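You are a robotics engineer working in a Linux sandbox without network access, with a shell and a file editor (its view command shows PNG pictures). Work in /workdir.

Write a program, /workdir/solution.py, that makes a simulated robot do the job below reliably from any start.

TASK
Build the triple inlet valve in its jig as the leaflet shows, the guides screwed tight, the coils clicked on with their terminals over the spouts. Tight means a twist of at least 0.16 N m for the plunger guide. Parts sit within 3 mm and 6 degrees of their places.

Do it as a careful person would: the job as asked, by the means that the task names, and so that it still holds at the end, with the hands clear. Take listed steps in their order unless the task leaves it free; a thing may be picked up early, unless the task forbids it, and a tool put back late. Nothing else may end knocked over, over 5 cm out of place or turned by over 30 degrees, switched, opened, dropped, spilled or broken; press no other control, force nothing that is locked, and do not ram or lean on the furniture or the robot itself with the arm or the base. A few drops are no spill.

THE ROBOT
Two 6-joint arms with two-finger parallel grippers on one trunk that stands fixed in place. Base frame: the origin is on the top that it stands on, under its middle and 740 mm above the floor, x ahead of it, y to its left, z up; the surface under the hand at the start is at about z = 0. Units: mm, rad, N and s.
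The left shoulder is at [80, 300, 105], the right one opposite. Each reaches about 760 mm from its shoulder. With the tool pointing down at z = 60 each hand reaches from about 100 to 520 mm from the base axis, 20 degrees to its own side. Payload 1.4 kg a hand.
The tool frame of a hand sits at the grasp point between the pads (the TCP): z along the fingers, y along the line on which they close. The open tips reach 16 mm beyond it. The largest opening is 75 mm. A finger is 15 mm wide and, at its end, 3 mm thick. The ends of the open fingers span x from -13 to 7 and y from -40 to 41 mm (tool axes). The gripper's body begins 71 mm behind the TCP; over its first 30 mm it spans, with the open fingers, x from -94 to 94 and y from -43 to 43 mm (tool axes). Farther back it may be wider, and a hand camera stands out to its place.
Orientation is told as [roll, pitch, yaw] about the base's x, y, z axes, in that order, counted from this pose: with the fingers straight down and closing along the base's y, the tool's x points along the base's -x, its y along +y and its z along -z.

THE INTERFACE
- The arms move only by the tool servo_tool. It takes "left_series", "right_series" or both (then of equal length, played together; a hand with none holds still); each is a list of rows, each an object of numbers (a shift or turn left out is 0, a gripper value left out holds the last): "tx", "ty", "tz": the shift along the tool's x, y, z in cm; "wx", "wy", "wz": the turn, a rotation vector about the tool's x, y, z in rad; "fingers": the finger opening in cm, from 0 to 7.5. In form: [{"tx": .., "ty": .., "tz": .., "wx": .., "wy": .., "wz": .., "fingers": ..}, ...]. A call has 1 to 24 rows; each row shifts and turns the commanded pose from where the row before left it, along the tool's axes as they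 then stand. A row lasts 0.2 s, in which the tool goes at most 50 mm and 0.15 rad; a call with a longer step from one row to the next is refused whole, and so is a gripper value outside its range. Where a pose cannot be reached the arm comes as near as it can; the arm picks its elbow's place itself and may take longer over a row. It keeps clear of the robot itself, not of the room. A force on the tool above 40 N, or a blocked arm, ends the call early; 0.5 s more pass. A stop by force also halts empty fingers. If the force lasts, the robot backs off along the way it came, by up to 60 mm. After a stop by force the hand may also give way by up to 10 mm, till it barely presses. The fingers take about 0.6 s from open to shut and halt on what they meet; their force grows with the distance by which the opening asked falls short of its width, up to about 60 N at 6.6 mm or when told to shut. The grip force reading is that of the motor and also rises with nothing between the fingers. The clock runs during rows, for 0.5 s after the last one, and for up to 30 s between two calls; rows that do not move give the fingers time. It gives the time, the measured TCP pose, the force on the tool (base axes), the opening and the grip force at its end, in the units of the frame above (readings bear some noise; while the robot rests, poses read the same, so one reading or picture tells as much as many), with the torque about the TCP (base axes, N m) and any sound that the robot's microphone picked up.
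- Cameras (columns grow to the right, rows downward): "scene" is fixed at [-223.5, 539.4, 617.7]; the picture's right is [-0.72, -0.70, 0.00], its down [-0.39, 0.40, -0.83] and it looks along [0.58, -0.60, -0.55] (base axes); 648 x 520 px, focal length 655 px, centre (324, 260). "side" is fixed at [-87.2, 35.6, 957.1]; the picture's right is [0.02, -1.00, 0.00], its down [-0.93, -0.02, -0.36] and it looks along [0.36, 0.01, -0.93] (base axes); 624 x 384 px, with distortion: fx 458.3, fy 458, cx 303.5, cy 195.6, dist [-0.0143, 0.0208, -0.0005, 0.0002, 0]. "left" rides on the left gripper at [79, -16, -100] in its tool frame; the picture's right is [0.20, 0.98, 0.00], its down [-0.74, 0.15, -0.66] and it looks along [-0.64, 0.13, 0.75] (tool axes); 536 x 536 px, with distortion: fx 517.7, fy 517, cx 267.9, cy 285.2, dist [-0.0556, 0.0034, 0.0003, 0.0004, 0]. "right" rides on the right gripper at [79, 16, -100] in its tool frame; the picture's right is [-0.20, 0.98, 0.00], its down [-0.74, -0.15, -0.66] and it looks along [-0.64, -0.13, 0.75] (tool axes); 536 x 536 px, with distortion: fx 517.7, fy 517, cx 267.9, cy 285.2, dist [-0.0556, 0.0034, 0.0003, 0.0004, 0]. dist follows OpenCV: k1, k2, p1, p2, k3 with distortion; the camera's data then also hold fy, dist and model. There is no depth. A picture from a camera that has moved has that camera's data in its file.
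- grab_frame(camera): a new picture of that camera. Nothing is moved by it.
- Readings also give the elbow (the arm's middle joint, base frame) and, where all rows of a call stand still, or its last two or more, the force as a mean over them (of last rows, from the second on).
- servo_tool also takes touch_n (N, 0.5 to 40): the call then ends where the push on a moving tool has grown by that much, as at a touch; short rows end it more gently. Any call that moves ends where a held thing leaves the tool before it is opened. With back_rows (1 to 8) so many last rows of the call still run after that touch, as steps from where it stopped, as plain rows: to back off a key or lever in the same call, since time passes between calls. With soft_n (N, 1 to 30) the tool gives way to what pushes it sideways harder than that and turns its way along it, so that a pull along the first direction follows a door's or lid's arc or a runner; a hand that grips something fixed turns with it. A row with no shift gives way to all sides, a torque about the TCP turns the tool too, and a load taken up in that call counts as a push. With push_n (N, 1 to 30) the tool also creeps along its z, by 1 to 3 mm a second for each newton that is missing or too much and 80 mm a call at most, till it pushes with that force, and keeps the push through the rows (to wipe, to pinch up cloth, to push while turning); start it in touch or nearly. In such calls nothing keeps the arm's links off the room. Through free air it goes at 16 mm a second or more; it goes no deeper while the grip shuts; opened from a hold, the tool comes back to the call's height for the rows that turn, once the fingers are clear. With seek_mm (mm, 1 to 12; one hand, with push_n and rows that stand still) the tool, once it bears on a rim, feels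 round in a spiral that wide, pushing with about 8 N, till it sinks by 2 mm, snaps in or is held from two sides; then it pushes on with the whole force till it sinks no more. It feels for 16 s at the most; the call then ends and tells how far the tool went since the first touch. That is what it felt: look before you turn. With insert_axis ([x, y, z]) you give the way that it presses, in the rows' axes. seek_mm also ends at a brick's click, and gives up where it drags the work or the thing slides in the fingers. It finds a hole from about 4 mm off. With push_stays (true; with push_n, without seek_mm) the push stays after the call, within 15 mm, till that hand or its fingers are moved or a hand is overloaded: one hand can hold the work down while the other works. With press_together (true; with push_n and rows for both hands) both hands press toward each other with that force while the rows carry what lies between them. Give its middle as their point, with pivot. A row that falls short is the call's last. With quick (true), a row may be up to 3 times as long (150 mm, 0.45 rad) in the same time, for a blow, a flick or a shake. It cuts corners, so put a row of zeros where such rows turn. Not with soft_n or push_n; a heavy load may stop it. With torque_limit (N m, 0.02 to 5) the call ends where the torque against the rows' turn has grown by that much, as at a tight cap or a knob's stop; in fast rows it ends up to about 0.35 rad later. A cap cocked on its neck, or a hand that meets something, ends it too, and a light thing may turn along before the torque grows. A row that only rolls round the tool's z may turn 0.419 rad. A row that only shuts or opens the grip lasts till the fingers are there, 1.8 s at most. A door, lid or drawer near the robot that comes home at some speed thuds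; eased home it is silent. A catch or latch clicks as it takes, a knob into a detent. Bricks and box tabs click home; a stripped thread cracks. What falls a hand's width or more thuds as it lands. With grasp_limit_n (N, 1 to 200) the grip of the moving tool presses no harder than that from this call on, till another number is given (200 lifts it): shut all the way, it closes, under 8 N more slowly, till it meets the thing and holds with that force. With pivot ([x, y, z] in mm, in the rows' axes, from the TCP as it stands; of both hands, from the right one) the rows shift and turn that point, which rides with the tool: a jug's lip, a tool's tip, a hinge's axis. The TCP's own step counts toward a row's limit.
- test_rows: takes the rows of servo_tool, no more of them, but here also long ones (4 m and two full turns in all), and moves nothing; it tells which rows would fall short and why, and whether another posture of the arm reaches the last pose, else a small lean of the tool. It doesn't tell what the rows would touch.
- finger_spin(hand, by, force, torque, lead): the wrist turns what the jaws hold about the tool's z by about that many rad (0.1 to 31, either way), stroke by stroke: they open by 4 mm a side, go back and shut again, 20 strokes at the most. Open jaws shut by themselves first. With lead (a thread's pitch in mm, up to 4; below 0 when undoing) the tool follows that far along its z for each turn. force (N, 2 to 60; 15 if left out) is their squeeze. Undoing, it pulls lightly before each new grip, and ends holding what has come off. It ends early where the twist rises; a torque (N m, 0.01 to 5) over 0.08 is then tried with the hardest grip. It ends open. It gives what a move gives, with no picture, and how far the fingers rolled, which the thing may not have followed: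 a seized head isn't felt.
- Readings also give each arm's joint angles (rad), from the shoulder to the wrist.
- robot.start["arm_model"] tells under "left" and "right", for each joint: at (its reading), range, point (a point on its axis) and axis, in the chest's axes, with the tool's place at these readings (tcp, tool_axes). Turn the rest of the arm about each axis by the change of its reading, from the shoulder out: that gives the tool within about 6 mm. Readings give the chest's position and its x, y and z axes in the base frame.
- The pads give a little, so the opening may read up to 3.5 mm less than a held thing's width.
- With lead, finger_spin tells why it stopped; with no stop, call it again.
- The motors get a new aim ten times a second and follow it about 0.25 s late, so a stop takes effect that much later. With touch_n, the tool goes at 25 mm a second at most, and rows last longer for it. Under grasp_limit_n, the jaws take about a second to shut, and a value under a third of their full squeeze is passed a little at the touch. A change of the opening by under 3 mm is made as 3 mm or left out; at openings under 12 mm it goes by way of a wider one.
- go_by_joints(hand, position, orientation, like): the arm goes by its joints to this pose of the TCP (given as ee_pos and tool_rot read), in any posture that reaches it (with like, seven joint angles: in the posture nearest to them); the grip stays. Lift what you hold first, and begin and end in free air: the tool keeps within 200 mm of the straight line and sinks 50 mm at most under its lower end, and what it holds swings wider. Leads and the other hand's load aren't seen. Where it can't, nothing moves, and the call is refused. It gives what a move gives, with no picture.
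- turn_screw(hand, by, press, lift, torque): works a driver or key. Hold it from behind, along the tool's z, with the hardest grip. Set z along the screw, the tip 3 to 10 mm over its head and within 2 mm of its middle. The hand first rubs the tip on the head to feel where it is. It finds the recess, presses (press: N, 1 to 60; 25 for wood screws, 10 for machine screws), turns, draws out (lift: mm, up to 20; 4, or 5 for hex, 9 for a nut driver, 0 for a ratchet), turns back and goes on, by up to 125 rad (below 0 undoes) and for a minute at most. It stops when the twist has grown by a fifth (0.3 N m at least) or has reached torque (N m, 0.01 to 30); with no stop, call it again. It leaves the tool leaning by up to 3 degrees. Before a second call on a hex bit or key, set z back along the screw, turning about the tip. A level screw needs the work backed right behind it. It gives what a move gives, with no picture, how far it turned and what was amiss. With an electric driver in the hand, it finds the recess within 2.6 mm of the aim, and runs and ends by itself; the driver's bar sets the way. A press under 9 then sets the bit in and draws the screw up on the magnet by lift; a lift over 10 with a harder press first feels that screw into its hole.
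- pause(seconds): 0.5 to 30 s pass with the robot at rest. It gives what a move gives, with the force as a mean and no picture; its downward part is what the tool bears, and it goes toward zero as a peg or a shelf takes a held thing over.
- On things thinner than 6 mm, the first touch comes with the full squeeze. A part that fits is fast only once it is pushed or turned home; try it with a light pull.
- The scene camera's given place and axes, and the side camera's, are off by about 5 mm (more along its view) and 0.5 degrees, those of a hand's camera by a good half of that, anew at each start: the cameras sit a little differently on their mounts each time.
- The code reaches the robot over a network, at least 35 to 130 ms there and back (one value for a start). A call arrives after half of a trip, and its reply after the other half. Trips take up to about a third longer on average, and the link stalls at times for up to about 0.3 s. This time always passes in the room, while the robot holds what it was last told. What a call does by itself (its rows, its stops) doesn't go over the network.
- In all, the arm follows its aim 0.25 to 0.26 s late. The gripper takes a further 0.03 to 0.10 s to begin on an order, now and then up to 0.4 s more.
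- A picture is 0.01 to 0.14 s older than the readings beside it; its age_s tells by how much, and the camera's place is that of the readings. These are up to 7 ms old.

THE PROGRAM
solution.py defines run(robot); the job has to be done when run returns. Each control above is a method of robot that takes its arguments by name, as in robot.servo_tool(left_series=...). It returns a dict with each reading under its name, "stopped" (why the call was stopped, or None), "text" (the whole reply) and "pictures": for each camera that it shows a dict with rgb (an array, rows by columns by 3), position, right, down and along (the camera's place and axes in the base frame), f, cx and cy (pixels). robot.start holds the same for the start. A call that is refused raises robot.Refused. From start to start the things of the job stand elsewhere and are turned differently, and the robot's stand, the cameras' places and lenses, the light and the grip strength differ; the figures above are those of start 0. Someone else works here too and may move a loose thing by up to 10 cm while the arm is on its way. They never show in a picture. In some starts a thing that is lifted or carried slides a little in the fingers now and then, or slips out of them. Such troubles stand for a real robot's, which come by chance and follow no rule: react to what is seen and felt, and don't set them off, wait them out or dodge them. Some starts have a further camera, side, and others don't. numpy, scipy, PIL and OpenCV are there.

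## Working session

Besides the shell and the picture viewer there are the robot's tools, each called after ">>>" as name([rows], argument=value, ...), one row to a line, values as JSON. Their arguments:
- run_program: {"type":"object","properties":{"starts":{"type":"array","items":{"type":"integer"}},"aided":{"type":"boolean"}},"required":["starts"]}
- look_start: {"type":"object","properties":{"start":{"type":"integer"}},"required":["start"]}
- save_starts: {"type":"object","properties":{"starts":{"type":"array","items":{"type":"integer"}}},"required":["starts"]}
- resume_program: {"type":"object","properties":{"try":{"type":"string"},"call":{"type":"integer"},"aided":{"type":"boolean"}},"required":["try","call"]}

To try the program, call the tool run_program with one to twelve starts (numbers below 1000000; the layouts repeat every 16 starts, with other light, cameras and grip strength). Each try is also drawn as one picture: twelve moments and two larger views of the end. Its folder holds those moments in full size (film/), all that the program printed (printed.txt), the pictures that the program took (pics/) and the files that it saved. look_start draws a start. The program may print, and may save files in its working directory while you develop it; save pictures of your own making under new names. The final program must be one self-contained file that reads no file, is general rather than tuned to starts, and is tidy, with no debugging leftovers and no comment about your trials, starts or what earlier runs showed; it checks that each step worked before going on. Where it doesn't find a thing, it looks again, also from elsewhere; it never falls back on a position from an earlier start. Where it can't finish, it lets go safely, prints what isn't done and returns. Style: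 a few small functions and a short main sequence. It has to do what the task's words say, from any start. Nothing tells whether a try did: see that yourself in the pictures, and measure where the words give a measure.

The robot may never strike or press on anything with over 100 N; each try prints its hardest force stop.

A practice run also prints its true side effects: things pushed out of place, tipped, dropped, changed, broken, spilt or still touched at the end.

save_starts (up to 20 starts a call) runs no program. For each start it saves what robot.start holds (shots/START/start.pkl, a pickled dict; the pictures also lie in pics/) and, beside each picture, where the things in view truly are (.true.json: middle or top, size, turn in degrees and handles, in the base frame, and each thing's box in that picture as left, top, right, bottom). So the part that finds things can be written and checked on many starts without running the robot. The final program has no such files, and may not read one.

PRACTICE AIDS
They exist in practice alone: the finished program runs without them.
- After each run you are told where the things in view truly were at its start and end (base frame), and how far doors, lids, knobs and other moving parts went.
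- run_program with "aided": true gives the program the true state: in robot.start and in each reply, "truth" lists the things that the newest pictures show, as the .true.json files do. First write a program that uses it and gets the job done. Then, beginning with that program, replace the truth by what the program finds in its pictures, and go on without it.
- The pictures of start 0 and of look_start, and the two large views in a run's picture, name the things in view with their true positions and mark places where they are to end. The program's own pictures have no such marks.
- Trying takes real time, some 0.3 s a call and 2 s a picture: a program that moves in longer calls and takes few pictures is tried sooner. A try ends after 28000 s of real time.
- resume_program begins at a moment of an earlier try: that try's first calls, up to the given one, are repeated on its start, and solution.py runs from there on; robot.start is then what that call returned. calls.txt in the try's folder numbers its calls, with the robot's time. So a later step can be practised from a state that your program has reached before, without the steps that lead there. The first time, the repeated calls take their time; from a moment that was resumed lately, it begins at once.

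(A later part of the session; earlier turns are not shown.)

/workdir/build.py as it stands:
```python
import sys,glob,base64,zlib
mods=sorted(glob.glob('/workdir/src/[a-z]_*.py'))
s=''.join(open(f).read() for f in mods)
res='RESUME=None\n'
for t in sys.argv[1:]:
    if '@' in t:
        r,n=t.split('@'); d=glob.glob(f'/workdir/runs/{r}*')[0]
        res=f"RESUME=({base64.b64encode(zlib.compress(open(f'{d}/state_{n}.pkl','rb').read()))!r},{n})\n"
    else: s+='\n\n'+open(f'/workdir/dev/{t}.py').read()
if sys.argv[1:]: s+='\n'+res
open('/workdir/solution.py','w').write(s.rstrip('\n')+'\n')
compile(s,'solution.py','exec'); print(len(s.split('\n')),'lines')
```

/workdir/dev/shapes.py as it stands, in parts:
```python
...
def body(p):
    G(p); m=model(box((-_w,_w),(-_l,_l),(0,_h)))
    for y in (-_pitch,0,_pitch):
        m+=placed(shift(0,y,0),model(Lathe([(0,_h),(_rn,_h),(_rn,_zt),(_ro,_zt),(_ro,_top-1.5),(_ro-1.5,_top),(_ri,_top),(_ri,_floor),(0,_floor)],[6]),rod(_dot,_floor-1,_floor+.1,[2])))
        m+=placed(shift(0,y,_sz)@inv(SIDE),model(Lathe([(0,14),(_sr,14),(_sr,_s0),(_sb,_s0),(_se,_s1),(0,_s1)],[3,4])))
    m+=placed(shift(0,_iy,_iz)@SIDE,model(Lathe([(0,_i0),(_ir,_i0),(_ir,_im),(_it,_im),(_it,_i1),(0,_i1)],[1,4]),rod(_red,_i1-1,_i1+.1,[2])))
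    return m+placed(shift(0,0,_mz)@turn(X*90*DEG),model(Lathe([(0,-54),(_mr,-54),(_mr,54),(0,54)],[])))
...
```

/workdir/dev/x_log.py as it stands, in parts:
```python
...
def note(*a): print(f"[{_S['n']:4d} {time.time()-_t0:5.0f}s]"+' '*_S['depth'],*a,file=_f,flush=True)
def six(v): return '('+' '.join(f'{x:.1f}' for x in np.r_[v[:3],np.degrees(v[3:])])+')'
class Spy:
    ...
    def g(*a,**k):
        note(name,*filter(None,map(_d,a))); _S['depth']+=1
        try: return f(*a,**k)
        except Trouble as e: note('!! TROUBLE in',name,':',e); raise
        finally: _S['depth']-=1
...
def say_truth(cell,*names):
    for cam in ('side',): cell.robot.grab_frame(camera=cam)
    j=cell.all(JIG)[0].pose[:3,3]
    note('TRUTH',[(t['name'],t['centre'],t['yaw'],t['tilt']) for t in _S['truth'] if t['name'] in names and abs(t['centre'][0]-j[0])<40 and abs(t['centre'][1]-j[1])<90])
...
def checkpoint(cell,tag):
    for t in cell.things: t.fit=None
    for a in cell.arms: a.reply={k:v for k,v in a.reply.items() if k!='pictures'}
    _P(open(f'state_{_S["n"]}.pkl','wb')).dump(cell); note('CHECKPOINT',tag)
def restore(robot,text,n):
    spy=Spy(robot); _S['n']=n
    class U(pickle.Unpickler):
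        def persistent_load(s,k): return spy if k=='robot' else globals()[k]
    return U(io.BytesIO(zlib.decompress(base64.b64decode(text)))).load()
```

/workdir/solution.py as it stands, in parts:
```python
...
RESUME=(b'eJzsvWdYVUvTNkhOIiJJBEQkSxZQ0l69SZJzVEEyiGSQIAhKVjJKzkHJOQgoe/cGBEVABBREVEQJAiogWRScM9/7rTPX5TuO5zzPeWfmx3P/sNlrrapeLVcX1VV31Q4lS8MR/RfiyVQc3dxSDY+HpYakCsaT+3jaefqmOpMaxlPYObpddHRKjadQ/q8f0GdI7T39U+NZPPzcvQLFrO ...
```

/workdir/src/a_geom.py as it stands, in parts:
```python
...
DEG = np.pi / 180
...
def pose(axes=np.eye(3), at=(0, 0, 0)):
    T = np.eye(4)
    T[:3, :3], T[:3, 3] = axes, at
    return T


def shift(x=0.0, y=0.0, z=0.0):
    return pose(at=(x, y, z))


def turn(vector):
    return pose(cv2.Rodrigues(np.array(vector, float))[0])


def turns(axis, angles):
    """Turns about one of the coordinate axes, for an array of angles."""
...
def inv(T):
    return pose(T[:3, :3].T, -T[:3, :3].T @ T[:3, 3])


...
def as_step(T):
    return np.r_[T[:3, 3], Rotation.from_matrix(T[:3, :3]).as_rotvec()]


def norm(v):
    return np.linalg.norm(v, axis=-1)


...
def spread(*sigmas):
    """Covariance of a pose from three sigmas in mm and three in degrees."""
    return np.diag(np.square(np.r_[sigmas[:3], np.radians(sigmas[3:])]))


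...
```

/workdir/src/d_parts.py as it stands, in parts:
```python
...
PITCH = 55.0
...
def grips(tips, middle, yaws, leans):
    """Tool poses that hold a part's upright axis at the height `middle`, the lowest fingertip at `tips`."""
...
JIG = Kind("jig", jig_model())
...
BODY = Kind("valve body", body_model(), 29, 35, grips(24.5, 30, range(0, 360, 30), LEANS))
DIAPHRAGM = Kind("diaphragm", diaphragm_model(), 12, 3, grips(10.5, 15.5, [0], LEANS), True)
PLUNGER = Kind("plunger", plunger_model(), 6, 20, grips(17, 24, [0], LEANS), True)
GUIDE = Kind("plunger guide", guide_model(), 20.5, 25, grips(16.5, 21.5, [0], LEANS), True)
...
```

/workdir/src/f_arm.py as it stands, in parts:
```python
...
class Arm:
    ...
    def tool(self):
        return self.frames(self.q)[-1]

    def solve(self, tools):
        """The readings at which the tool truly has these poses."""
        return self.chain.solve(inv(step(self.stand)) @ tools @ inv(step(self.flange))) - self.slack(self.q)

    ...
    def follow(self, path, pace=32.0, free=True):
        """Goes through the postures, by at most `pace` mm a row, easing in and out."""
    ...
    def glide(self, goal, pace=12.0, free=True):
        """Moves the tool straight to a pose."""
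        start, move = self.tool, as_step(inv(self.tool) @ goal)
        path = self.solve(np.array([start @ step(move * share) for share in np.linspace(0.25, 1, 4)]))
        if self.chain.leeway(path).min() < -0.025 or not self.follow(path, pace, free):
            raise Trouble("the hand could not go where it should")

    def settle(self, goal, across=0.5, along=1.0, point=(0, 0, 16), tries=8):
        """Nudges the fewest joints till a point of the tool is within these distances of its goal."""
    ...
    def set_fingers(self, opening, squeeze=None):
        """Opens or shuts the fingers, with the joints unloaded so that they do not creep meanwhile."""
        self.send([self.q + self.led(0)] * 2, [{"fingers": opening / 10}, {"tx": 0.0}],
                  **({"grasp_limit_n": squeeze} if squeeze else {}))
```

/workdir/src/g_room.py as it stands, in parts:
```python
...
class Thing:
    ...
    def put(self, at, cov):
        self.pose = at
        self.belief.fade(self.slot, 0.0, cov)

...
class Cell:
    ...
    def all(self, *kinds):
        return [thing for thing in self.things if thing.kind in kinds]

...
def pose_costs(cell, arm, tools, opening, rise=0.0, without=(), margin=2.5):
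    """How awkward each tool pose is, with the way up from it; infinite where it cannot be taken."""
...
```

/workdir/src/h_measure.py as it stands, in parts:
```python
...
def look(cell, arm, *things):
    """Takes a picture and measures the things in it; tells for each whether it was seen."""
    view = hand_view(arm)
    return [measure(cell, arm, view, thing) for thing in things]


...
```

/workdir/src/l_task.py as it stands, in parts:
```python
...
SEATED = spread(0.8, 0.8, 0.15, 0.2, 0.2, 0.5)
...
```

```bash
cd /workdir && cat > dev/x_m3.py <<'E'
def run(robot):
  try:
    cell=restore(robot,*RESUME); jig=cell.all(JIG)[0]; body=cell.all(BODY)[0]
    arm=cell.arms[1]; g=arm.load; W=g.world
    arm.set_fingers(29.5); arm.load=g.holder=None; g.put(body.pose@shift(0,-PITCH,32.2)@turn(Z*np.arctan2(W[1,0],W[0,0])),SEATED)
    hold=GUIDE.holds[0]; ang=np.radians(np.arange(-180,180,10.)); tools=g.pose@turns(Z,ang)@hold
    c=pose_costs(cell,arm,tools,29.5,0,[g,body,jig,*cell.all(DIAPHRAGM,PLUNGER)[:1]]); q=arm.solve(tools)
    note(c.round(1)); note(q[:,5]); ok=np.flatnonzero(np.isfinite(c)); ok=ok[np.argsort(q[ok,5])]; note(ok, arm.q)
    a0,a1=ang[ok[0]],ang[ok[-1]]
    way=np.sign((ang[ok[1]]-a0+np.pi)%(2*np.pi)-np.pi); A=np.unwrap(ang[ok]); A=np.sort(A)[::-1]; note(np.degrees(A))
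    for k in range(12):
        T=g.pose@turns(Z,A)@hold; Q=arm.solve(T); i=np.argmin(norm(Q-arm.q))
        arm.follow(Q[:i+1][::-1],40); g.put(g.pose,spread(.3,.3,1,.2,.2,.5)); look(cell,arm,jig,body,g); note('z',(g.pose-body.pose)[:3,3])
        arm.settle(g.pose@turn(Z*A[0])@hold,.7,1); arm.set_fingers(0,12); say_truth(cell,'plunger guide')
        T=g.pose@np.array([shift(z=1.5*(a-A[0])/6.283-.5) for a in A])@turns(Z,A)@hold; Q=arm.solve(T)
        for part in np.array_split(Q[1:],3):
            arm.follow(part,30,False); note('  tq',arm.reply['right_torque'],'F',arm.reply['right_force'],'lag',1000*(arm.chain.solve(arm.command)-arm.q),arm.opening,(arm.tool@inv(hold)-g.pose)[:3,3])
        arm.set_fingers(29.5); say_truth(cell,'plunger guide','valve body'); g.pose=g.pose@shift(z=1.5*(A[-1]-A[0])/6.283); checkpoint(cell,'stroke')
  except Exception: note(traceback.format_exc())
  checkpoint(cell,'end')
E
python3 build.py x_log x_m3 015@498
```

```text
1229 lines
```

>>> resume_program(try="015_start9", call=498, aided=true)

```text
start 9: the program ran to its end; ended at 1265 s after 176 calls; force stops 0; side effects: wj guide2 is still touched; picture: runs/016_start9/film.png
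truly, at the start (base frame, mm): valve body middle [456.0, 186.0, 17.0], turned -20.0 degrees; diaphragm middle [199.0, 27.0, 10.0], turned -116.0 degrees; plunger middle [275.0, -165.0, 20.0], turned -90.0 degrees; diaphragm middle [383.0, -58.0, 10.0], turned 122.0 degrees; plunger middle [315.0, -165.0, 20.0], turned -90.0 degrees; diaphragm middle [418.0, 9.0, 10.0], turned -103.0 degrees; plunger middle [355.0, -165.0, 20.0], turned -90.0 degrees; plunger guide middle [262.0, -380.0, 14.0], turned -96.0 degrees; coil middle [76.0, -64.0, 12.0], turned -6.0 degrees; plunger guide middle [439.0, -102.0, 14.0], turned -127.0 degrees; coil middle [179.0, -197.0, 12.0], turned 88.0 degrees; plunger guide middle [377.0, -281.0, 14.0], turned 129.0 degrees; coil middle [465.0, -164.0, 12.0], turned 1.0 degrees; leaflet middle [646.0, -111.0, 133.0], turned -97.0 degrees
truly, at the end (base frame, mm): valve body middle [303.0, 1.0, 25.0], turned -90.0 degrees; diaphragm middle [304.0, -54.0, 44.0], turned -46.0 degrees; plunger middle [304.0, -54.0, 59.0], turned -110.0 degrees; diaphragm middle [304.0, 1.0, 44.0], turned -118.0 degrees; plunger middle [310.0, 37.0, 32.0], turned 115.0 degrees; diaphragm middle [304.0, 56.0, 44.0], turned -133.0 degrees; plunger middle [303.0, 55.0, 59.0], turned -31.0 degrees; plunger guide middle [275.0, 269.0, 26.0], turned -75.0 degrees; coil middle [76.0, -64.0, 12.0], turned -6.0 degrees; plunger guide middle [308.0, -410.0, 26.0], turned 95.0 degrees; coil middle [179.0, -197.0, 12.0], turned 88.0 degrees; plunger guide middle [304.0, -54.0, 60.0], turned -128.0 degrees; coil middle [215.0, -15.0, 12.0], turned -50.0 degrees; leaflet middle [646.0, -111.0, 133.0], turned -97.0 degrees
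```

```bash
cd /workdir && grep -v "see \|fingers\|CHECK\|settle" runs/016_start9/log.txt | cut -c1-260 | sed 's/  */ /g'
```

```text
[ 499 31s] [inf inf inf inf inf inf 2.3 0.5 0.4 0.3 0.2 0.3 0.3 0.1 0.1 0.1 0.1 0. 0.1 0.1 0. 0.1 0.1 0.1 0.1 0.2 0.3 0.4 0.4 0.5 3. inf inf inf inf inf]
[ 499 31s] [ 3.13 2.93 2.73 2.54 2.34 2.15 1.97 1.79 1.61 1.44 1.27 1.1 0.93 0.77 0.61 0.46 0.3 0.14 -0.01 -0.17 -0.32 -0.48 -0.64 -0.8 -0.96 -1.12 -1.29 -1.46 -1.63 -1.81 -1.99 -2.18 -2.37
 -2.56 -2.76 -2.95]
[ 499 31s] [30 29 28 27 26 25 24 23 22 21 20 19 18 17 16 15 14 13 12 11 10 9 8 7 6] [ 0.79 -1.25 1.4 1.26 -0.02 -0.01]
[ 499 31s] [ 120. 110. 100. 90. 80. 70. 60. 50. 40. 30. 20. 10. 0. -10. -20. -30. -40. -50. -60. -70. -80. -90. -100. -110. -120.]
[ 501 34s] z [ 0.3 -55.35 32.21]
[ 506 37s] TRUTH [('plunger guide', [305.0, -54.0, 66.0], -138.0, 0)]
[ 507 42s] tq [-0.01, -0.04, 0.07] F [-2.0, -3.0, -0.1] lag [ -7.74 7.55 6.03 -11.65 9.24 13.54] 19.2 [-0.01 0.23 0.5 ]
[ 508 47s] tq [-0.02, -0.02, 0.07] F [1.8, 2.1, 0.4] lag [ -5.33 -10.14 22.94 -15.15 9.37 11.06] 19.2 [ 0.83 -0.11 0.01]
[ 509 52s] tq [-0.08, 0.08, 0.07] F [1.2, 0.3, 1.6] lag [ -0.6 -9.84 22.01 -19.52 -2.19 12.62] 19.2 [-1.27 -0.21 -0.38]
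[ 511 53s] TRUTH [('valve body', [303.0, 1.0, 25.0], -91.0, 0), ('plunger guide', [304.0, -54.0, 65.0], -7.0, 0)]
[ 514 58s] z [ -0.82 -55.25 29.8 ]
[ 520 62s] TRUTH [('plunger guide', [304.0, -55.0, 65.0], -7.0, 0)]
[ 521 67s] tq [0.04, -0.04, 0.06] F [-2.9, -2.9, -0.1] lag [-7.54 11.07 0.2 -7.01 5.75 11.56] 19.3 [-0.71 0.28 0.08]
[ 522 71s] tq [-0.04, 0.04, 0.06] F [2.6, 2.3, 0.5] lag [ -7.51 -8.52 21.56 -18.13 6. 15.74] 19.3 [-0.35 0.37 -0.15]
[ 523 77s] tq [0.03, 0.06, 0.1] F [2.0, 0.9, 0.0] lag [ -4.26 -13.75 27.36 -24.48 -0.95 6.24] 19.3 [-1.65 1.8 -0.64]
[ 525 78s] TRUTH [('valve body', [304.0, 1.0, 25.0], -91.0, 0), ('plunger guide', [305.0, -54.0, 63.0], 128.0, 0)]
[ 528 84s] z [ -1.08 -55.09 28.43]
[ 532 87s] TRUTH [('plunger guide', [305.0, -55.0, 63.0], 128.0, 0)]
[ 533 93s] tq [0.05, -0.01, 0.06] F [-2.7, -1.6, 0.4] lag [-10.33 10.47 2.26 -4.55 5.4 8.35] 19.2 [-0.75 1.86 -0.13]
[ 534 98s] tq [-0.12, 0.0, 0.06] F [3.2, 3.8, 1.1] lag [ -7.65 -9.4 22.97 -13.88 8.81 9.17] 19.2 [ 0.93 0.98 -0.65]
[ 535 103s] tq [0.06, 0.01, 0.1] F [0.7, -1.1, -0.2] lag [ -1.43 0.17 9.06 -11.14 -1.38 3.92] 19.2 [-2.05 -0.21 -1.11]
[ 537 105s] TRUTH [('valve body', [303.0, 1.0, 25.0], -91.0, 0), ('plunger guide', [304.0, -54.0, 62.0], -98.0, 0)]
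[ 540 110s] z [ -0.75 -55.29 27.87]
[ 544 113s] TRUTH [('plunger guide', [304.0, -55.0, 62.0], -97.0, 0)]
[ 545 117s] tq [0.06, -0.05, 0.08] F [-3.9, -3.6, 0.3] lag [-8.83 13.85 3.02 -6.7 3.23 8.19] 19.2 [-1.23 2.01 0.72]
[ 546 122s] tq [0.03, 0.02, 0.07] F [3.9, 2.1, 2.7] lag [ -9.45 -8.51 30.25 -19.87 10.11 10.67] 19.2 [0.69 1.93 0.79]
[ 547 127s] tq [-0.05, 0.06, 0.08] F [3.7, 1.9, 1.7] lag [ -2.95 -0.14 19.1 -20.87 1.85 8.59] 19.2 [-2.16 0.24 0.55]
[ 549 128s] TRUTH [('valve body', [304.0, 1.0, 25.0], -91.0, 0), ('plunger guide', [305.0, -54.0, 61.0], 39.0, 0)]
[ 552 133s] z [ -0.7 -55.3 26.49]
[ 557 136s] TRUTH [('plunger guide', [304.0, -56.0, 61.0], 39.0, 0)]
[ 558 141s] tq [-0.01, -0.03, 0.1] F [-2.3, -1.6, 0.3] lag [-8.67 15.52 2.39 -9.33 2.63 8.19] 19.2 [-1.2 0.75 0.8 ]
[ 559 146s] tq [-0.05, 0.04, 0.08] F [3.9, 3.4, 0.5] lag [ -6.88 -9.06 30.56 -25.59 5.41 8.16] 19.2 [0.31 0.55 0.46]
[ 560 150s] tq [0.0, 0.07, 0.14] F [3.9, 2.1, 1.2] lag [ -7.35 -5.46 25.9 -25.39 0.44 8.62] 20.4 [-2.87 2.07 0.2 ]
[ 562 152s] TRUTH [('valve body', [303.0, 1.0, 25.0], -91.0, 0), ('plunger guide', [304.0, -54.0, 60.0], -121.0, 0)]
[ 565 156s] z [ -0.77 -55.34 25.73]
[ 574 162s] TRUTH [('plunger guide', [304.0, -56.0, 60.0], -121.0, 0)]
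[ 575 167s] tq [-0.02, -0.04, 0.04] F [-3.5, -2.8, -0.1] lag [ -9.49 6.79 19.62 -22.68 -0.71 3.2 ] 19.4 [-0.75 1.59 1.56]
[ 576 171s] tq [-0.05, -0.04, 0.07] F [2.4, 1.0, 0.6] lag [ -7.64 -5.38 30.76 -28.28 -0.12 12.38] 20.3 [-0.7 0.09 1.34]
[ 577 175s] tq [0.0, -0.03, 0.14] F [2.7, 2.0, 0.9] lag [ -4.01 -3.53 27.95 -25.18 -3.91 13.26] 20.4 [-2.55 1.93 0.89]
[ 579 177s] TRUTH [('valve body', [304.0, 1.0, 25.0], -91.0, 0), ('plunger guide', [304.0, -54.0, 60.0], -121.0, 0)]
[ 582 182s] z [ -0.8 -55.34 25.66]
[ 588 186s] TRUTH [('plunger guide', [304.0, -56.0, 60.0], -120.0, 0)]
[ 589 190s] tq [0.06, -0.02, 0.04] F [-4.0, -3.7, -0.5] lag [-11.05 7.56 17.63 -18.47 1.22 2.65] 19.6 [-0.5 2.04 1.31]
[ 590 194s] tq [0.01, -0.06, 0.07] F [0.9, 1.5, -0.6] lag [-10.99 -4.69 29.48 -27.02 4.18 8.93] 20.3 [-0.87 0.41 0.88]
[ 591 198s] tq [-0.02, 0.03, 0.16] F [3.5, 1.6, 1.8] lag [ -5.57 -4.89 28.93 -24.4 -2.05 13.11] 20.5 [-2.26 2.35 0.4 ]
[ 593 200s] TRUTH [('valve body', [304.0, 1.0, 25.0], -91.0, 0), ('plunger guide', [304.0, -54.0, 60.0], -122.0, 0)]
[ 596 205s] z [ -0.74 -55.26 25.7 ]
[ 605 211s] TRUTH [('plunger guide', [304.0, -56.0, 60.0], -122.0, 0)]
[ 606 215s] tq [-0.02, -0.02, 0.05] F [-2.1, -0.7, -0.5] lag [ -9.94 6.72 17.71 -14.22 -4.4 9.05] 19.7 [0.01 3.36 1.1 ]
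[ 607 220s] >> servo_tool {} stopped in row 12 (right hand): the held thing left the tool; the commanded pose is now the measured one stopped in row 12 (right hand): the held thing left the tool; the commanded pose is now the measured one
[ 607 220s] tq [0.04, -0.01, -0.01] F [0.1, -0.4, -0.1] lag [0. 0. 0. 0. 0. 0.] 0.0 [16.07 8.64 1.3 ]
[ 608 224s] tq [0.03, 0.12, 0.05] F [5.4, 0.5, 3.1] lag [15.65 6.59 18.04 11.55 12.11 -5.78] 0.0 [10.87 -1.07 1.16]
[ 610 226s] TRUTH [('valve body', [302.0, 0.0, 28.0], -90.0, 7), ('plunger guide', [299.0, -55.0, 63.0], -121.0, 7)]
[ 613 235s] z [ -0.05 -55.2 25.83]
[ 623 245s] TRUTH [('plunger guide', [304.0, -56.0, 60.0], -121.0, 0)]
[ 624 250s] tq [0.03, -0.11, 0.03] F [-2.4, -1.8, -0.2] lag [-5. 14.38 -4.08 -0.7 -4.45 11.5 ] 19.9 [ 0.11 0.18 -1.38]
[ 625 254s] tq [0.03, 0.01, -0.01] F [5.6, 3.4, 2.8] lag [ 0.72 4.85 12.37 17.29 7.16 11.8 ] 18.2 [ 8.14 2.39 -0.17]
[ 626 258s] >> servo_tool {} stopped in row 8 (right hand): the held thing left the tool; the commanded pose is now the measured one stopped in row 8 (right hand): the held thing left the tool; the commanded pose is now the measured one
[ 626 258s] tq [-0.01, 0.0, 0.04] F [0.9, -0.4, 0.2] lag [0. 0. 0. 0. 0. 0.] 0.0 [14.36 -7.61 0.09]
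[ 628 259s] TRUTH [('valve body', [303.0, 0.0, 25.0], -90.0, 0), ('plunger guide', [304.0, -55.0, 60.0], -124.0, 0)]
[ 631 268s] z [ -1.24 -54.41 23.75]
[ 636 274s] TRUTH [('plunger guide', [305.0, -56.0, 60.0], -124.0, 0)]
[ 637 280s] tq [0.03, 0.03, 0.1] F [-1.0, -2.2, 1.5] lag [-6.59 19.75 -3.77 -2.99 -1.17 16.27] 20.2 [-0.73 1.01 0.5 ]
[ 638 285s] tq [-0.06, -0.01, 0.14] F [2.2, 3.1, 3.2] lag [ -8.52 2.56 12.4 -30.47 -16.32 12.76] 20.6 [-7.61 0.02 0.91]
[ 639 289s] tq [-0.03, 0.05, 0.17] F [2.3, 0.2, 4.4] lag [ 4.28 -0.42 17.79 -8.61 -31.28 27.22] 20.4 [-2.5 4.54 0.79]
[ 641 291s] TRUTH [('valve body', [303.0, 0.0, 25.0], -90.0, 0), ('plunger guide', [304.0, -55.0, 60.0], -126.0, 0)]
[ 644 300s] z [ -0.64 -54.99 24.56]
[ 651 308s] TRUTH [('plunger guide', [304.0, -55.0, 60.0], -126.0, 0)]
[ 652 313s] tq [-0.08, 0.0, 0.09] F [0.3, 2.6, 4.0] lag [ -7.96 15.53 5.88 16.71 -16.04 22.35] 17.2 [1.33 9.58 0.11]
[ 653 316s] >> servo_tool {} stopped in row 7 (right hand): the held thing left the tool; the commanded pose is now the measured one stopped in row 7 (right hand): the held thing left the tool; the commanded pose is now the measured one
[ 653 316s] tq [0.01, -0.02, 0.01] F [0.2, 0.3, 0.3] lag [0. 0. 0. 0. 0. 0.] 0.0 [13.07 14.78 0.45]
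[ 654 320s] tq [-0.01, 0.01, 0.07] F [4.9, 1.8, 4.0] lag [ 9.93 -1.73 23.36 29.17 3.88 6.21] 0.0 [11.93 6.33 1.55]
[ 656 322s] TRUTH [('valve body', [302.0, -1.0, 27.0], -90.0, 6), ('plunger guide', [300.0, -56.0, 62.0], -125.0, 6)]
[ 659 332s] z [ -2.02 -53.77 22.19]
[ 669 342s] TRUTH [('plunger guide', [306.0, -55.0, 60.0], -126.0, 0)]
[ 670 347s] tq [-0.02, -0.09, 0.12] F [-2.5, -2.4, 2.7] lag [ -4.19 19.14 14.31 -15.86 12.04 23.91] 20.3 [0.31 0.93 1.88]
[ 671 351s] tq [0.05, 0.01, 0.05] F [3.3, 1.4, 4.5] lag [ 2.92 -1.12 33.35 -2.32 18.56 18.46] 19.3 [7.42 2.86 2.73]
[ 672 354s] >> servo_tool {} stopped in row 10 (right hand): the held thing left the tool; the commanded pose is now the measured one stopped in row 10 (right hand): the held thing left the tool; the commanded pose is now the measured one
[ 672 354s] tq [-0.04, 0.0, 0.02] F [0.2, -1.5, -0.8] lag [0. 0. 0. 0. 0. 0.] 0.0 [ 12.77 -10.3 3.45]
[ 674 356s] TRUTH [('valve body', [303.0, 1.0, 25.0], -90.0, 0), ('plunger guide', [304.0, -54.0, 60.0], -128.0, 0)]
```

```bash
cd /workdir && cat > dev/x_m3.py <<'E'
def run(robot):
  try:
    cell=restore(robot,*RESUME); jig=cell.all(JIG)[0]; body=cell.all(BODY)[0]
    arm=cell.arms[1]; g=cell.all(GUIDE)[2]; g.put(body.pose@shift(0,-PITCH,26)@turn(Z*np.arctan2(g.pose[1,0],g.pose[0,0])),SEATED)
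    hold=GUIDE.holds[0]; A=np.radians(np.arange(-120,61,10.))
    arm.follow(arm.solve(g.pose@turns(Z,A)@hold),40)
    for hold,op in ((hold,29.5),(grips(4,9,[0],[0])[0],46)):
        arm.set_fingers(op); arm.glide(g.pose@turn(Z*60*DEG)@hold); look(cell,arm,jig,body,g); arm.settle(g.pose@turn(Z*60*DEG)@hold,.6,1); arm.set_fingers(0,200); say_truth(cell,'plunger guide')
        for a in np.arange(56,10,-4):
            arm.follow([arm.solve(g.pose@turn(Z*a*DEG)@hold)],30,False); note(a,'tq',arm.reply['right_torque'],'F',arm.reply['right_force'],'lag',1000*(arm.chain.solve(arm.command)-arm.q),arm.opening,six(as_step(inv(g.pose)@arm.tool@inv(hold))))
            if a%8==0: say_truth(cell,'plunger guide','valve body')
        arm.set_fingers(46); say_truth(cell,'plunger guide','valve body'); checkpoint(cell,'stroke')
  except Exception: note(traceback.format_exc())
  checkpoint(cell,'end')
E
python3 build.py x_log x_m3 016@562
```

```text
1223 lines
```

>>> resume_program(try="016_start9", call=562, aided=true)

```text
start 9: the program ran to its end; ended at 1107 s after 60 calls; force stops 0; side effects: none; picture: runs/017_start9/film.png
truly, at the start (base frame, mm): valve body middle [456.0, 186.0, 17.0], turned -20.0 degrees; diaphragm middle [199.0, 27.0, 10.0], turned -116.0 degrees; plunger middle [275.0, -165.0, 20.0], turned -90.0 degrees; diaphragm middle [383.0, -58.0, 10.0], turned 122.0 degrees; plunger middle [315.0, -165.0, 20.0], turned -90.0 degrees; diaphragm middle [418.0, 9.0, 10.0], turned -103.0 degrees; plunger middle [355.0, -165.0, 20.0], turned -90.0 degrees; plunger guide middle [262.0, -380.0, 14.0], turned -96.0 degrees; coil middle [76.0, -64.0, 12.0], turned -6.0 degrees; plunger guide middle [439.0, -102.0, 14.0], turned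 -127.0 degrees; coil middle [179.0, -197.0, 12.0], turned 88.0 degrees; plunger guide middle [377.0, -281.0, 14.0], turned 129.0 degrees; coil middle [465.0, -164.0, 12.0], turned 1.0 degrees; leaflet middle [646.0, -111.0, 133.0], turned -97.0 degrees
truly, at the end (base frame, mm): valve body middle [303.0, -1.0, 25.0], turned -91.0 degrees; diaphragm middle [304.0, 0.0, 44.0], turned -121.0 degrees; plunger middle [308.0, 31.0, 33.0], turned 124.0 degrees; diaphragm middle [305.0, 54.0, 44.0], turned -136.0 degrees; plunger middle [304.0, 54.0, 59.0], turned -32.0 degrees; plunger guide middle [275.0, 269.0, 26.0], turned -75.0 degrees; coil middle [76.0, -64.0, 12.0], turned -6.0 degrees; plunger guide middle [308.0, -410.0, 26.0], turned 95.0 degrees; coil middle [179.0, -197.0, 12.0], turned 88.0 degrees; plunger guide middle [304.0, -56.0, 60.0], turned -138.0 degrees; coil middle [215.0, -15.0, 12.0], turned -50.0 degrees; leaflet middle [646.0, -111.0, 133.0], turned -97.0 degrees
```

```bash
cd /workdir && grep -v "see \|CHECK" runs/017_start9/log.txt | cut -c1-260 | sed 's/  */ /g'
```

```text
[ 565 106s] fingers 29.5 -> 29.4 0.1 crept [-0.89 -0.94 0.07]
[ 566 107s] glide [300. -55. 66.] err (-2.2 -0.3 -0.9 -0.3 0.2 0.1) F [0.2, -0.5, 0.5]
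[ 570 110s] settle (-1.3 -1.0 -0.9 -0.2 0.3 0.1) -> (-0.1 -0.1 0.3 0.0 -0.3 -0.1) 3
[ 571 111s] fingers 0 -> 19.9 49.7 crept [-0.46 -0.35 0.27]
[ 572 111s] TRUTH [('plunger guide', [304.0, -54.0, 60.0], -121.0, 1)]
[ 573 113s] 56 tq [0.03, -0.02, 0.25] F [-3.3, -3.8, 0.0] lag [-8.09 19.28 -4.61 -5.78 6.02 25.87] 19.9 (-0.7 0.6 0.9 -0.2 0.1 57.6)
[ 574 113s] TRUTH [('valve body', [303.0, 1.0, 25.0], -91.0, 1), ('plunger guide', [304.0, -54.0, 60.0], -123.0, 1)]
[ 575 114s] 52 tq [0.05, -0.03, 0.23] F [-4.0, -5.7, 0.8] lag [-12.39 12.17 6.63 -23.09 6.1 28.51] 19.9 (-0.4 0.1 1.3 -0.1 0.4 53.7)
[ 576 116s] 48 tq [-0.07, -0.02, 0.32] F [-1.8, -2.1, 0.7] lag [-11.38 14.17 4.4 -27.38 5.72 32.39] 19.9 (-0.1 -0.4 1.4 -0.1 0.3 49.9)
[ 577 116s] TRUTH [('valve body', [303.0, 1.0, 26.0], -91.0, 0), ('plunger guide', [304.0, -54.0, 61.0], -130.0, 0)]
[ 578 118s] 44 tq [-0.06, 0.01, 0.33] F [-2.1, -3.3, 0.5] lag [-12.73 15.79 1.94 -25.34 7.66 36.88] 19.9 (-0.1 -0.2 1.3 -0.2 0.2 46.2)
[ 579 119s] 40 tq [-0.07, 0.02, 0.34] F [-1.6, -1.9, 0.0] lag [-11.24 12.91 5.61 -27.52 4.85 36.17] 19.9 (0.1 -0.2 1.2 0.0 0.3 42.1)
[ 580 120s] TRUTH [('valve body', [304.0, 1.0, 25.0], -91.0, 0), ('plunger guide', [304.0, -54.0, 61.0], -136.0, 0)]
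[ 581 121s] 36 tq [0.02, -0.08, 0.24] F [-3.5, -2.7, -0.1] lag [-10.84 12.81 5.44 -25.3 -0.2 30.41] 19.8 (0.4 -0.1 1.0 -0.0 0.1 37.7)
[ 582 122s] 32 tq [0.02, -0.03, 0.13] F [-0.3, 0.3, 0.0] lag [-10.05 11.36 8.28 -26.18 -0.59 22.04] 19.4 (0.7 0.0 1.2 -0.0 0.1 33.2)
[ 583 123s] TRUTH [('valve body', [304.0, 1.0, 25.0], -91.0, 0), ('plunger guide', [304.0, -54.0, 61.0], -136.0, 0)]
[ 584 125s] 28 tq [-0.04, 0.05, 0.08] F [-1.8, -1.6, -0.5] lag [-10.31 14.92 12.7 -18.45 1.44 9.63] 19.1 (0.8 0.5 0.7 -0.1 -0.2 28.5)
[ 585 126s] 24 tq [0.01, -0.02, 0.11] F [-3.1, -3.0, 0.3] lag [-11.8 11.71 6.8 -15.28 1.05 14.95] 18.7 (1.0 0.8 0.8 -0.1 -0.0 24.9)
[ 586 127s] TRUTH [('valve body', [303.0, 1.0, 25.0], -91.0, 0), ('plunger guide', [304.0, -54.0, 60.0], -136.0, 0)]
[ 587 128s] 20 tq [-0.01, -0.06, 0.34] F [-2.0, -2.1, -0.2] lag [-13.44 6.2 10.98 -10.2 -0.77 34.14] 18.6 (1.0 0.5 0.9 -0.1 -0.2 22.1)
[ 588 130s] 16 tq [0.0, -0.05, 0.45] F [-2.2, -2.5, -0.3] lag [-15.62 11.76 7.82 -10.22 1.12 47.76] 18.6 (1.1 0.6 1.1 -0.1 0.0 19.0)
[ 589 130s] TRUTH [('valve body', [303.0, 1.0, 25.0], -91.0, 0), ('plunger guide', [304.0, -54.0, 60.0], -138.0, 0)]
[ 590 132s] 12 tq [-0.01, -0.01, 0.68] F [-0.3, 0.5, -0.3] lag [-18.59 3.96 24.99 -19. 1.01 70.61] 18.8 (1.6 0.7 0.9 -0.1 -0.2 16.5)
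[ 591 133s] fingers 46 -> 45.8 0.2 crept [-0.45 -0.59 0.31]
[ 592 134s] TRUTH [('valve body', [304.0, 1.0, 25.0], -91.0, 0), ('plunger guide', [304.0, -54.0, 60.0], -138.0, 0)]
[ 593 134s] fingers 46 -> 45.8 0.0 crept [-0.5 -0.61 0.17]
[ 594 136s] glide [299. -54. 54.] err (-0.7 0.4 1.7 -0.1 0.1 -0.1) F [2.0, 2.9, 0.4]
[ 600 139s] settle (-0.9 0.3 1.7 -0.0 0.2 -0.1) -> (0.0 0.4 0.6 -0.3 0.2 0.2) 5
[ 601 141s] fingers 0 -> 35.9 50.1 crept [-0.66 -1.04 0.73]
[ 602 141s] TRUTH [('plunger guide', [304.0, -55.0, 60.0], -138.0, 0)]
[ 603 143s] 56 tq [0.01, 0.08, 0.62] F [-1.2, -2.3, 0.0] lag [ -8.96 14.3 14.75 -34.35 -0.48 62.55] 35.9 (-0.8 0.1 1.0 0.2 0.7 59.9)
[ 604 143s] TRUTH [('valve body', [303.0, 0.0, 25.0], -91.0, 0), ('plunger guide', [304.0, -54.0, 60.0], -138.0, 0)]
[ 605 145s] 52 tq [-0.07, 0.07, 0.56] F [-0.2, 0.6, -0.7] lag [-15.88 5.94 16.06 -40.84 2.94 57.12] 35.9 (0.7 0.8 1.4 0.2 0.8 55.6)
[ 606 146s] 48 tq [-0.08, -0.03, 0.46] F [-1.8, -0.2, -0.3] lag [-15.35 3.14 27.81 -29.04 2.64 46.66] 35.8 (0.1 0.7 1.1 -0.0 0.4 51.0)
[ 607 147s] TRUTH [('valve body', [304.0, 1.0, 25.0], -91.0, 0), ('plunger guide', [304.0, -54.0, 60.0], -138.0, 0)]
[ 608 148s] 44 tq [-0.06, -0.04, 0.16] F [-1.2, -1.1, 0.1] lag [-14.3 8.23 13.75 -29.46 5.12 23.6 ] 35.2 (1.7 1.5 1.2 -0.0 0.2 45.6)
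[ 609 150s] 40 tq [-0.05, 0.03, 0.47] F [-0.1, 1.3, 0.4] lag [-15.53 3.43 16.94 -22.18 -1.64 47.24] 34.9 (2.0 1.4 1.1 -0.0 -0.1 43.0)
[ 610 150s] TRUTH [('valve body', [304.0, 1.0, 25.0], -91.0, 0), ('plunger guide', [304.0, -54.0, 60.0], -138.0, 0)]
[ 611 152s] 36 tq [-0.07, 0.06, 0.72] F [-0.3, 0.6, -0.8] lag [-20.72 9.83 11.64 -21.24 1.15 69.82] 35.0 (2.5 2.4 1.2 0.1 0.1 40.6)
[ 612 154s] 32 tq [-0.02, -0.03, 0.95] F [-2.1, 0.1, 0.1] lag [-23.95 5.32 14.75 -22.08 -0.03 98.46] 35.0 (2.5 2.3 1.2 -0.0 -0.1 38.4)
[ 613 154s] TRUTH [('valve body', [304.0, 1.0, 25.0], -91.0, 0), ('plunger guide', [304.0, -54.0, 60.0], -138.0, 0)]
[ 614 156s] 28 tq [-0.07, -0.07, 0.87] F [-3.5, -2.9, -0.6] lag [-21.42 9.96 13.46 -19.53 -8.87 91.77] 35.6 (3.6 2.4 1.5 0.2 -0.1 33.9)
[ 615 158s] 24 tq [-0.07, 0.03, 0.74] F [0.8, 4.2, 2.1] lag [-23. 2.29 31.24 -12.87 -4.24 78.09] 35.8 (5.1 3.1 0.8 0.0 -0.7 29.2)
[ 616 158s] TRUTH [('valve body', [303.0, 0.0, 25.0], -91.0, 0), ('plunger guide', [304.0, -55.0, 60.0], -138.0, 0)]
[ 617 160s] 20 tq [-0.05, -0.05, 0.33] F [-1.3, 0.1, -0.2] lag [-14.85 15.06 19.39 9.07 -7. 36.02] 35.0 (6.2 1.8 1.2 -0.1 -1.2 22.3)
[ 618 161s] 16 tq [-0.02, -0.09, 0.42] F [-1.6, -2.5, -0.8] lag [-14.54 14.1 20.45 11.6 -5.64 47.12] 34.7 (7.1 1.6 1.0 0.1 -1.4 19.0)
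[ 619 162s] TRUTH [('valve body', [303.0, -1.0, 25.0], -91.0, 0), ('plunger guide', [304.0, -56.0, 60.0], -138.0, 0)]
[ 620 163s] 12 tq [-0.1, -0.01, 0.53] F [1.0, 3.3, 0.0] lag [-17.58 5.35 31.26 15.98 -6.66 62.89] 34.6 (8.1 1.9 1.3 0.1 -1.7 16.0)
[ 621 164s] fingers 46 -> 45.5 0.1 crept [0.74 0.54 3.14]
[ 622 165s] TRUTH [('valve body', [303.0, -1.0, 25.0], -91.0, 0), ('plunger guide', [304.0, -56.0, 60.0], -138.0, 0)]
```

```bash
cd /workdir && cat dev/stiff.py; python3 dev/stiff.py 2>&1 | tail -12
```

```text
from shapes import *
import base
for run,st in (('004_start0',0),('005_start9',9),('005_start5',5),('005_start4',4)):
    L=pickle.load(open(f'runs/{run}/log.pkl','rb')); s=pickle.load(open(f'shots/{st}/start.pkl','rb'))
    for h in ('left','right'):
        c=base.Chain(s,h); A=[];B=[]
        for e in L:
            if e['h']!=h: continue
            r=e['r'];q=c.ik(tool(r,h),np.array(r[h+'_joint angles'])[[0,1,3,4,5,6]],margin=0); qc=c.ik(e['cmd'],q,margin=0)
            T,P,ax=c.fk(q,True); J=np.vstack([np.cross(ax,T[:3,3]-P).T/1000,ax.T])
            A.append(qc-q);B.append(J.T@np.r_[r[h+'_force'],r[h+'_torque']])
        A=np.array(A);B=np.array(B)
        print(st,h,'K',np.array([np.polyfit(A[:,j],B[:,j],1)[0] for j in range(6)]),'corr',np.array([np.corrcoef(A[:,j],B[:,j])[0,1] for j in range(6)]),'\n     lag lo',np.percentile(A,12,0)*1e3,'hi',np.percentile(A,88,0)*1e3)
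9 left K [ -18.52   32.92 -117.28   63.5   -11.33   -5.81] corr [-0.18  0.68 -0.81  0.49 -0.59 -0.23] 
     lag lo [ -5.79 -13.41 -11.54  -5.09  -9.93  -7.59] hi [ 3.96 13.52 11.58  8.03  7.92  5.99]
9 right K [-16.35  16.32 -78.5   30.41  -1.97  -9.8 ] corr [-0.13  0.46 -0.67  0.27 -0.1  -0.5 ] 
     lag lo [ -3.84 -13.33  -9.1   -7.45  -7.55  -8.09] hi [ 3.37 11.22 11.47  8.63  7.49  7.27]
5 left K [ -19.84   35.46 -104.85   15.58   -6.05   -4.79] corr [-0.24  0.77 -0.85  0.13 -0.3  -0.22] 
     lag lo [ -5.14 -11.52 -11.79  -7.82  -9.47  -5.21] hi [ 4.15 10.08 11.65  6.94  8.6   6.86]
5 right K [ -21.06   31.12 -114.96   55.42  -11.43   -2.35] corr [-0.14  0.71 -0.81  0.43 -0.59 -0.08] 
     lag lo [ -5.34 -13.34 -13.55  -9.5   -9.16  -8.12] hi [ 3.15 13.64  9.42  8.98  7.75  5.09]
4 left K [   4.17   34.87 -114.65  103.18   -8.22   -8.65] corr [ 0.03  0.58 -0.8   0.63 -0.38 -0.25] 
     lag lo [ -3.53 -17.95 -14.64  -9.4   -8.06  -9.07] hi [ 4.95 12.86 10.72  8.43  8.11  6.24]
4 right K [-38.35  20.49 -80.13  57.77  -6.14  -3.74] corr [-0.34  0.41 -0.66  0.49 -0.22 -0.16] 
     lag lo [ -3.46  -7.47 -11.46  -4.38  -6.78  -5.37] hi [3.04 8.39 9.63 7.48 7.15 6.32]
```

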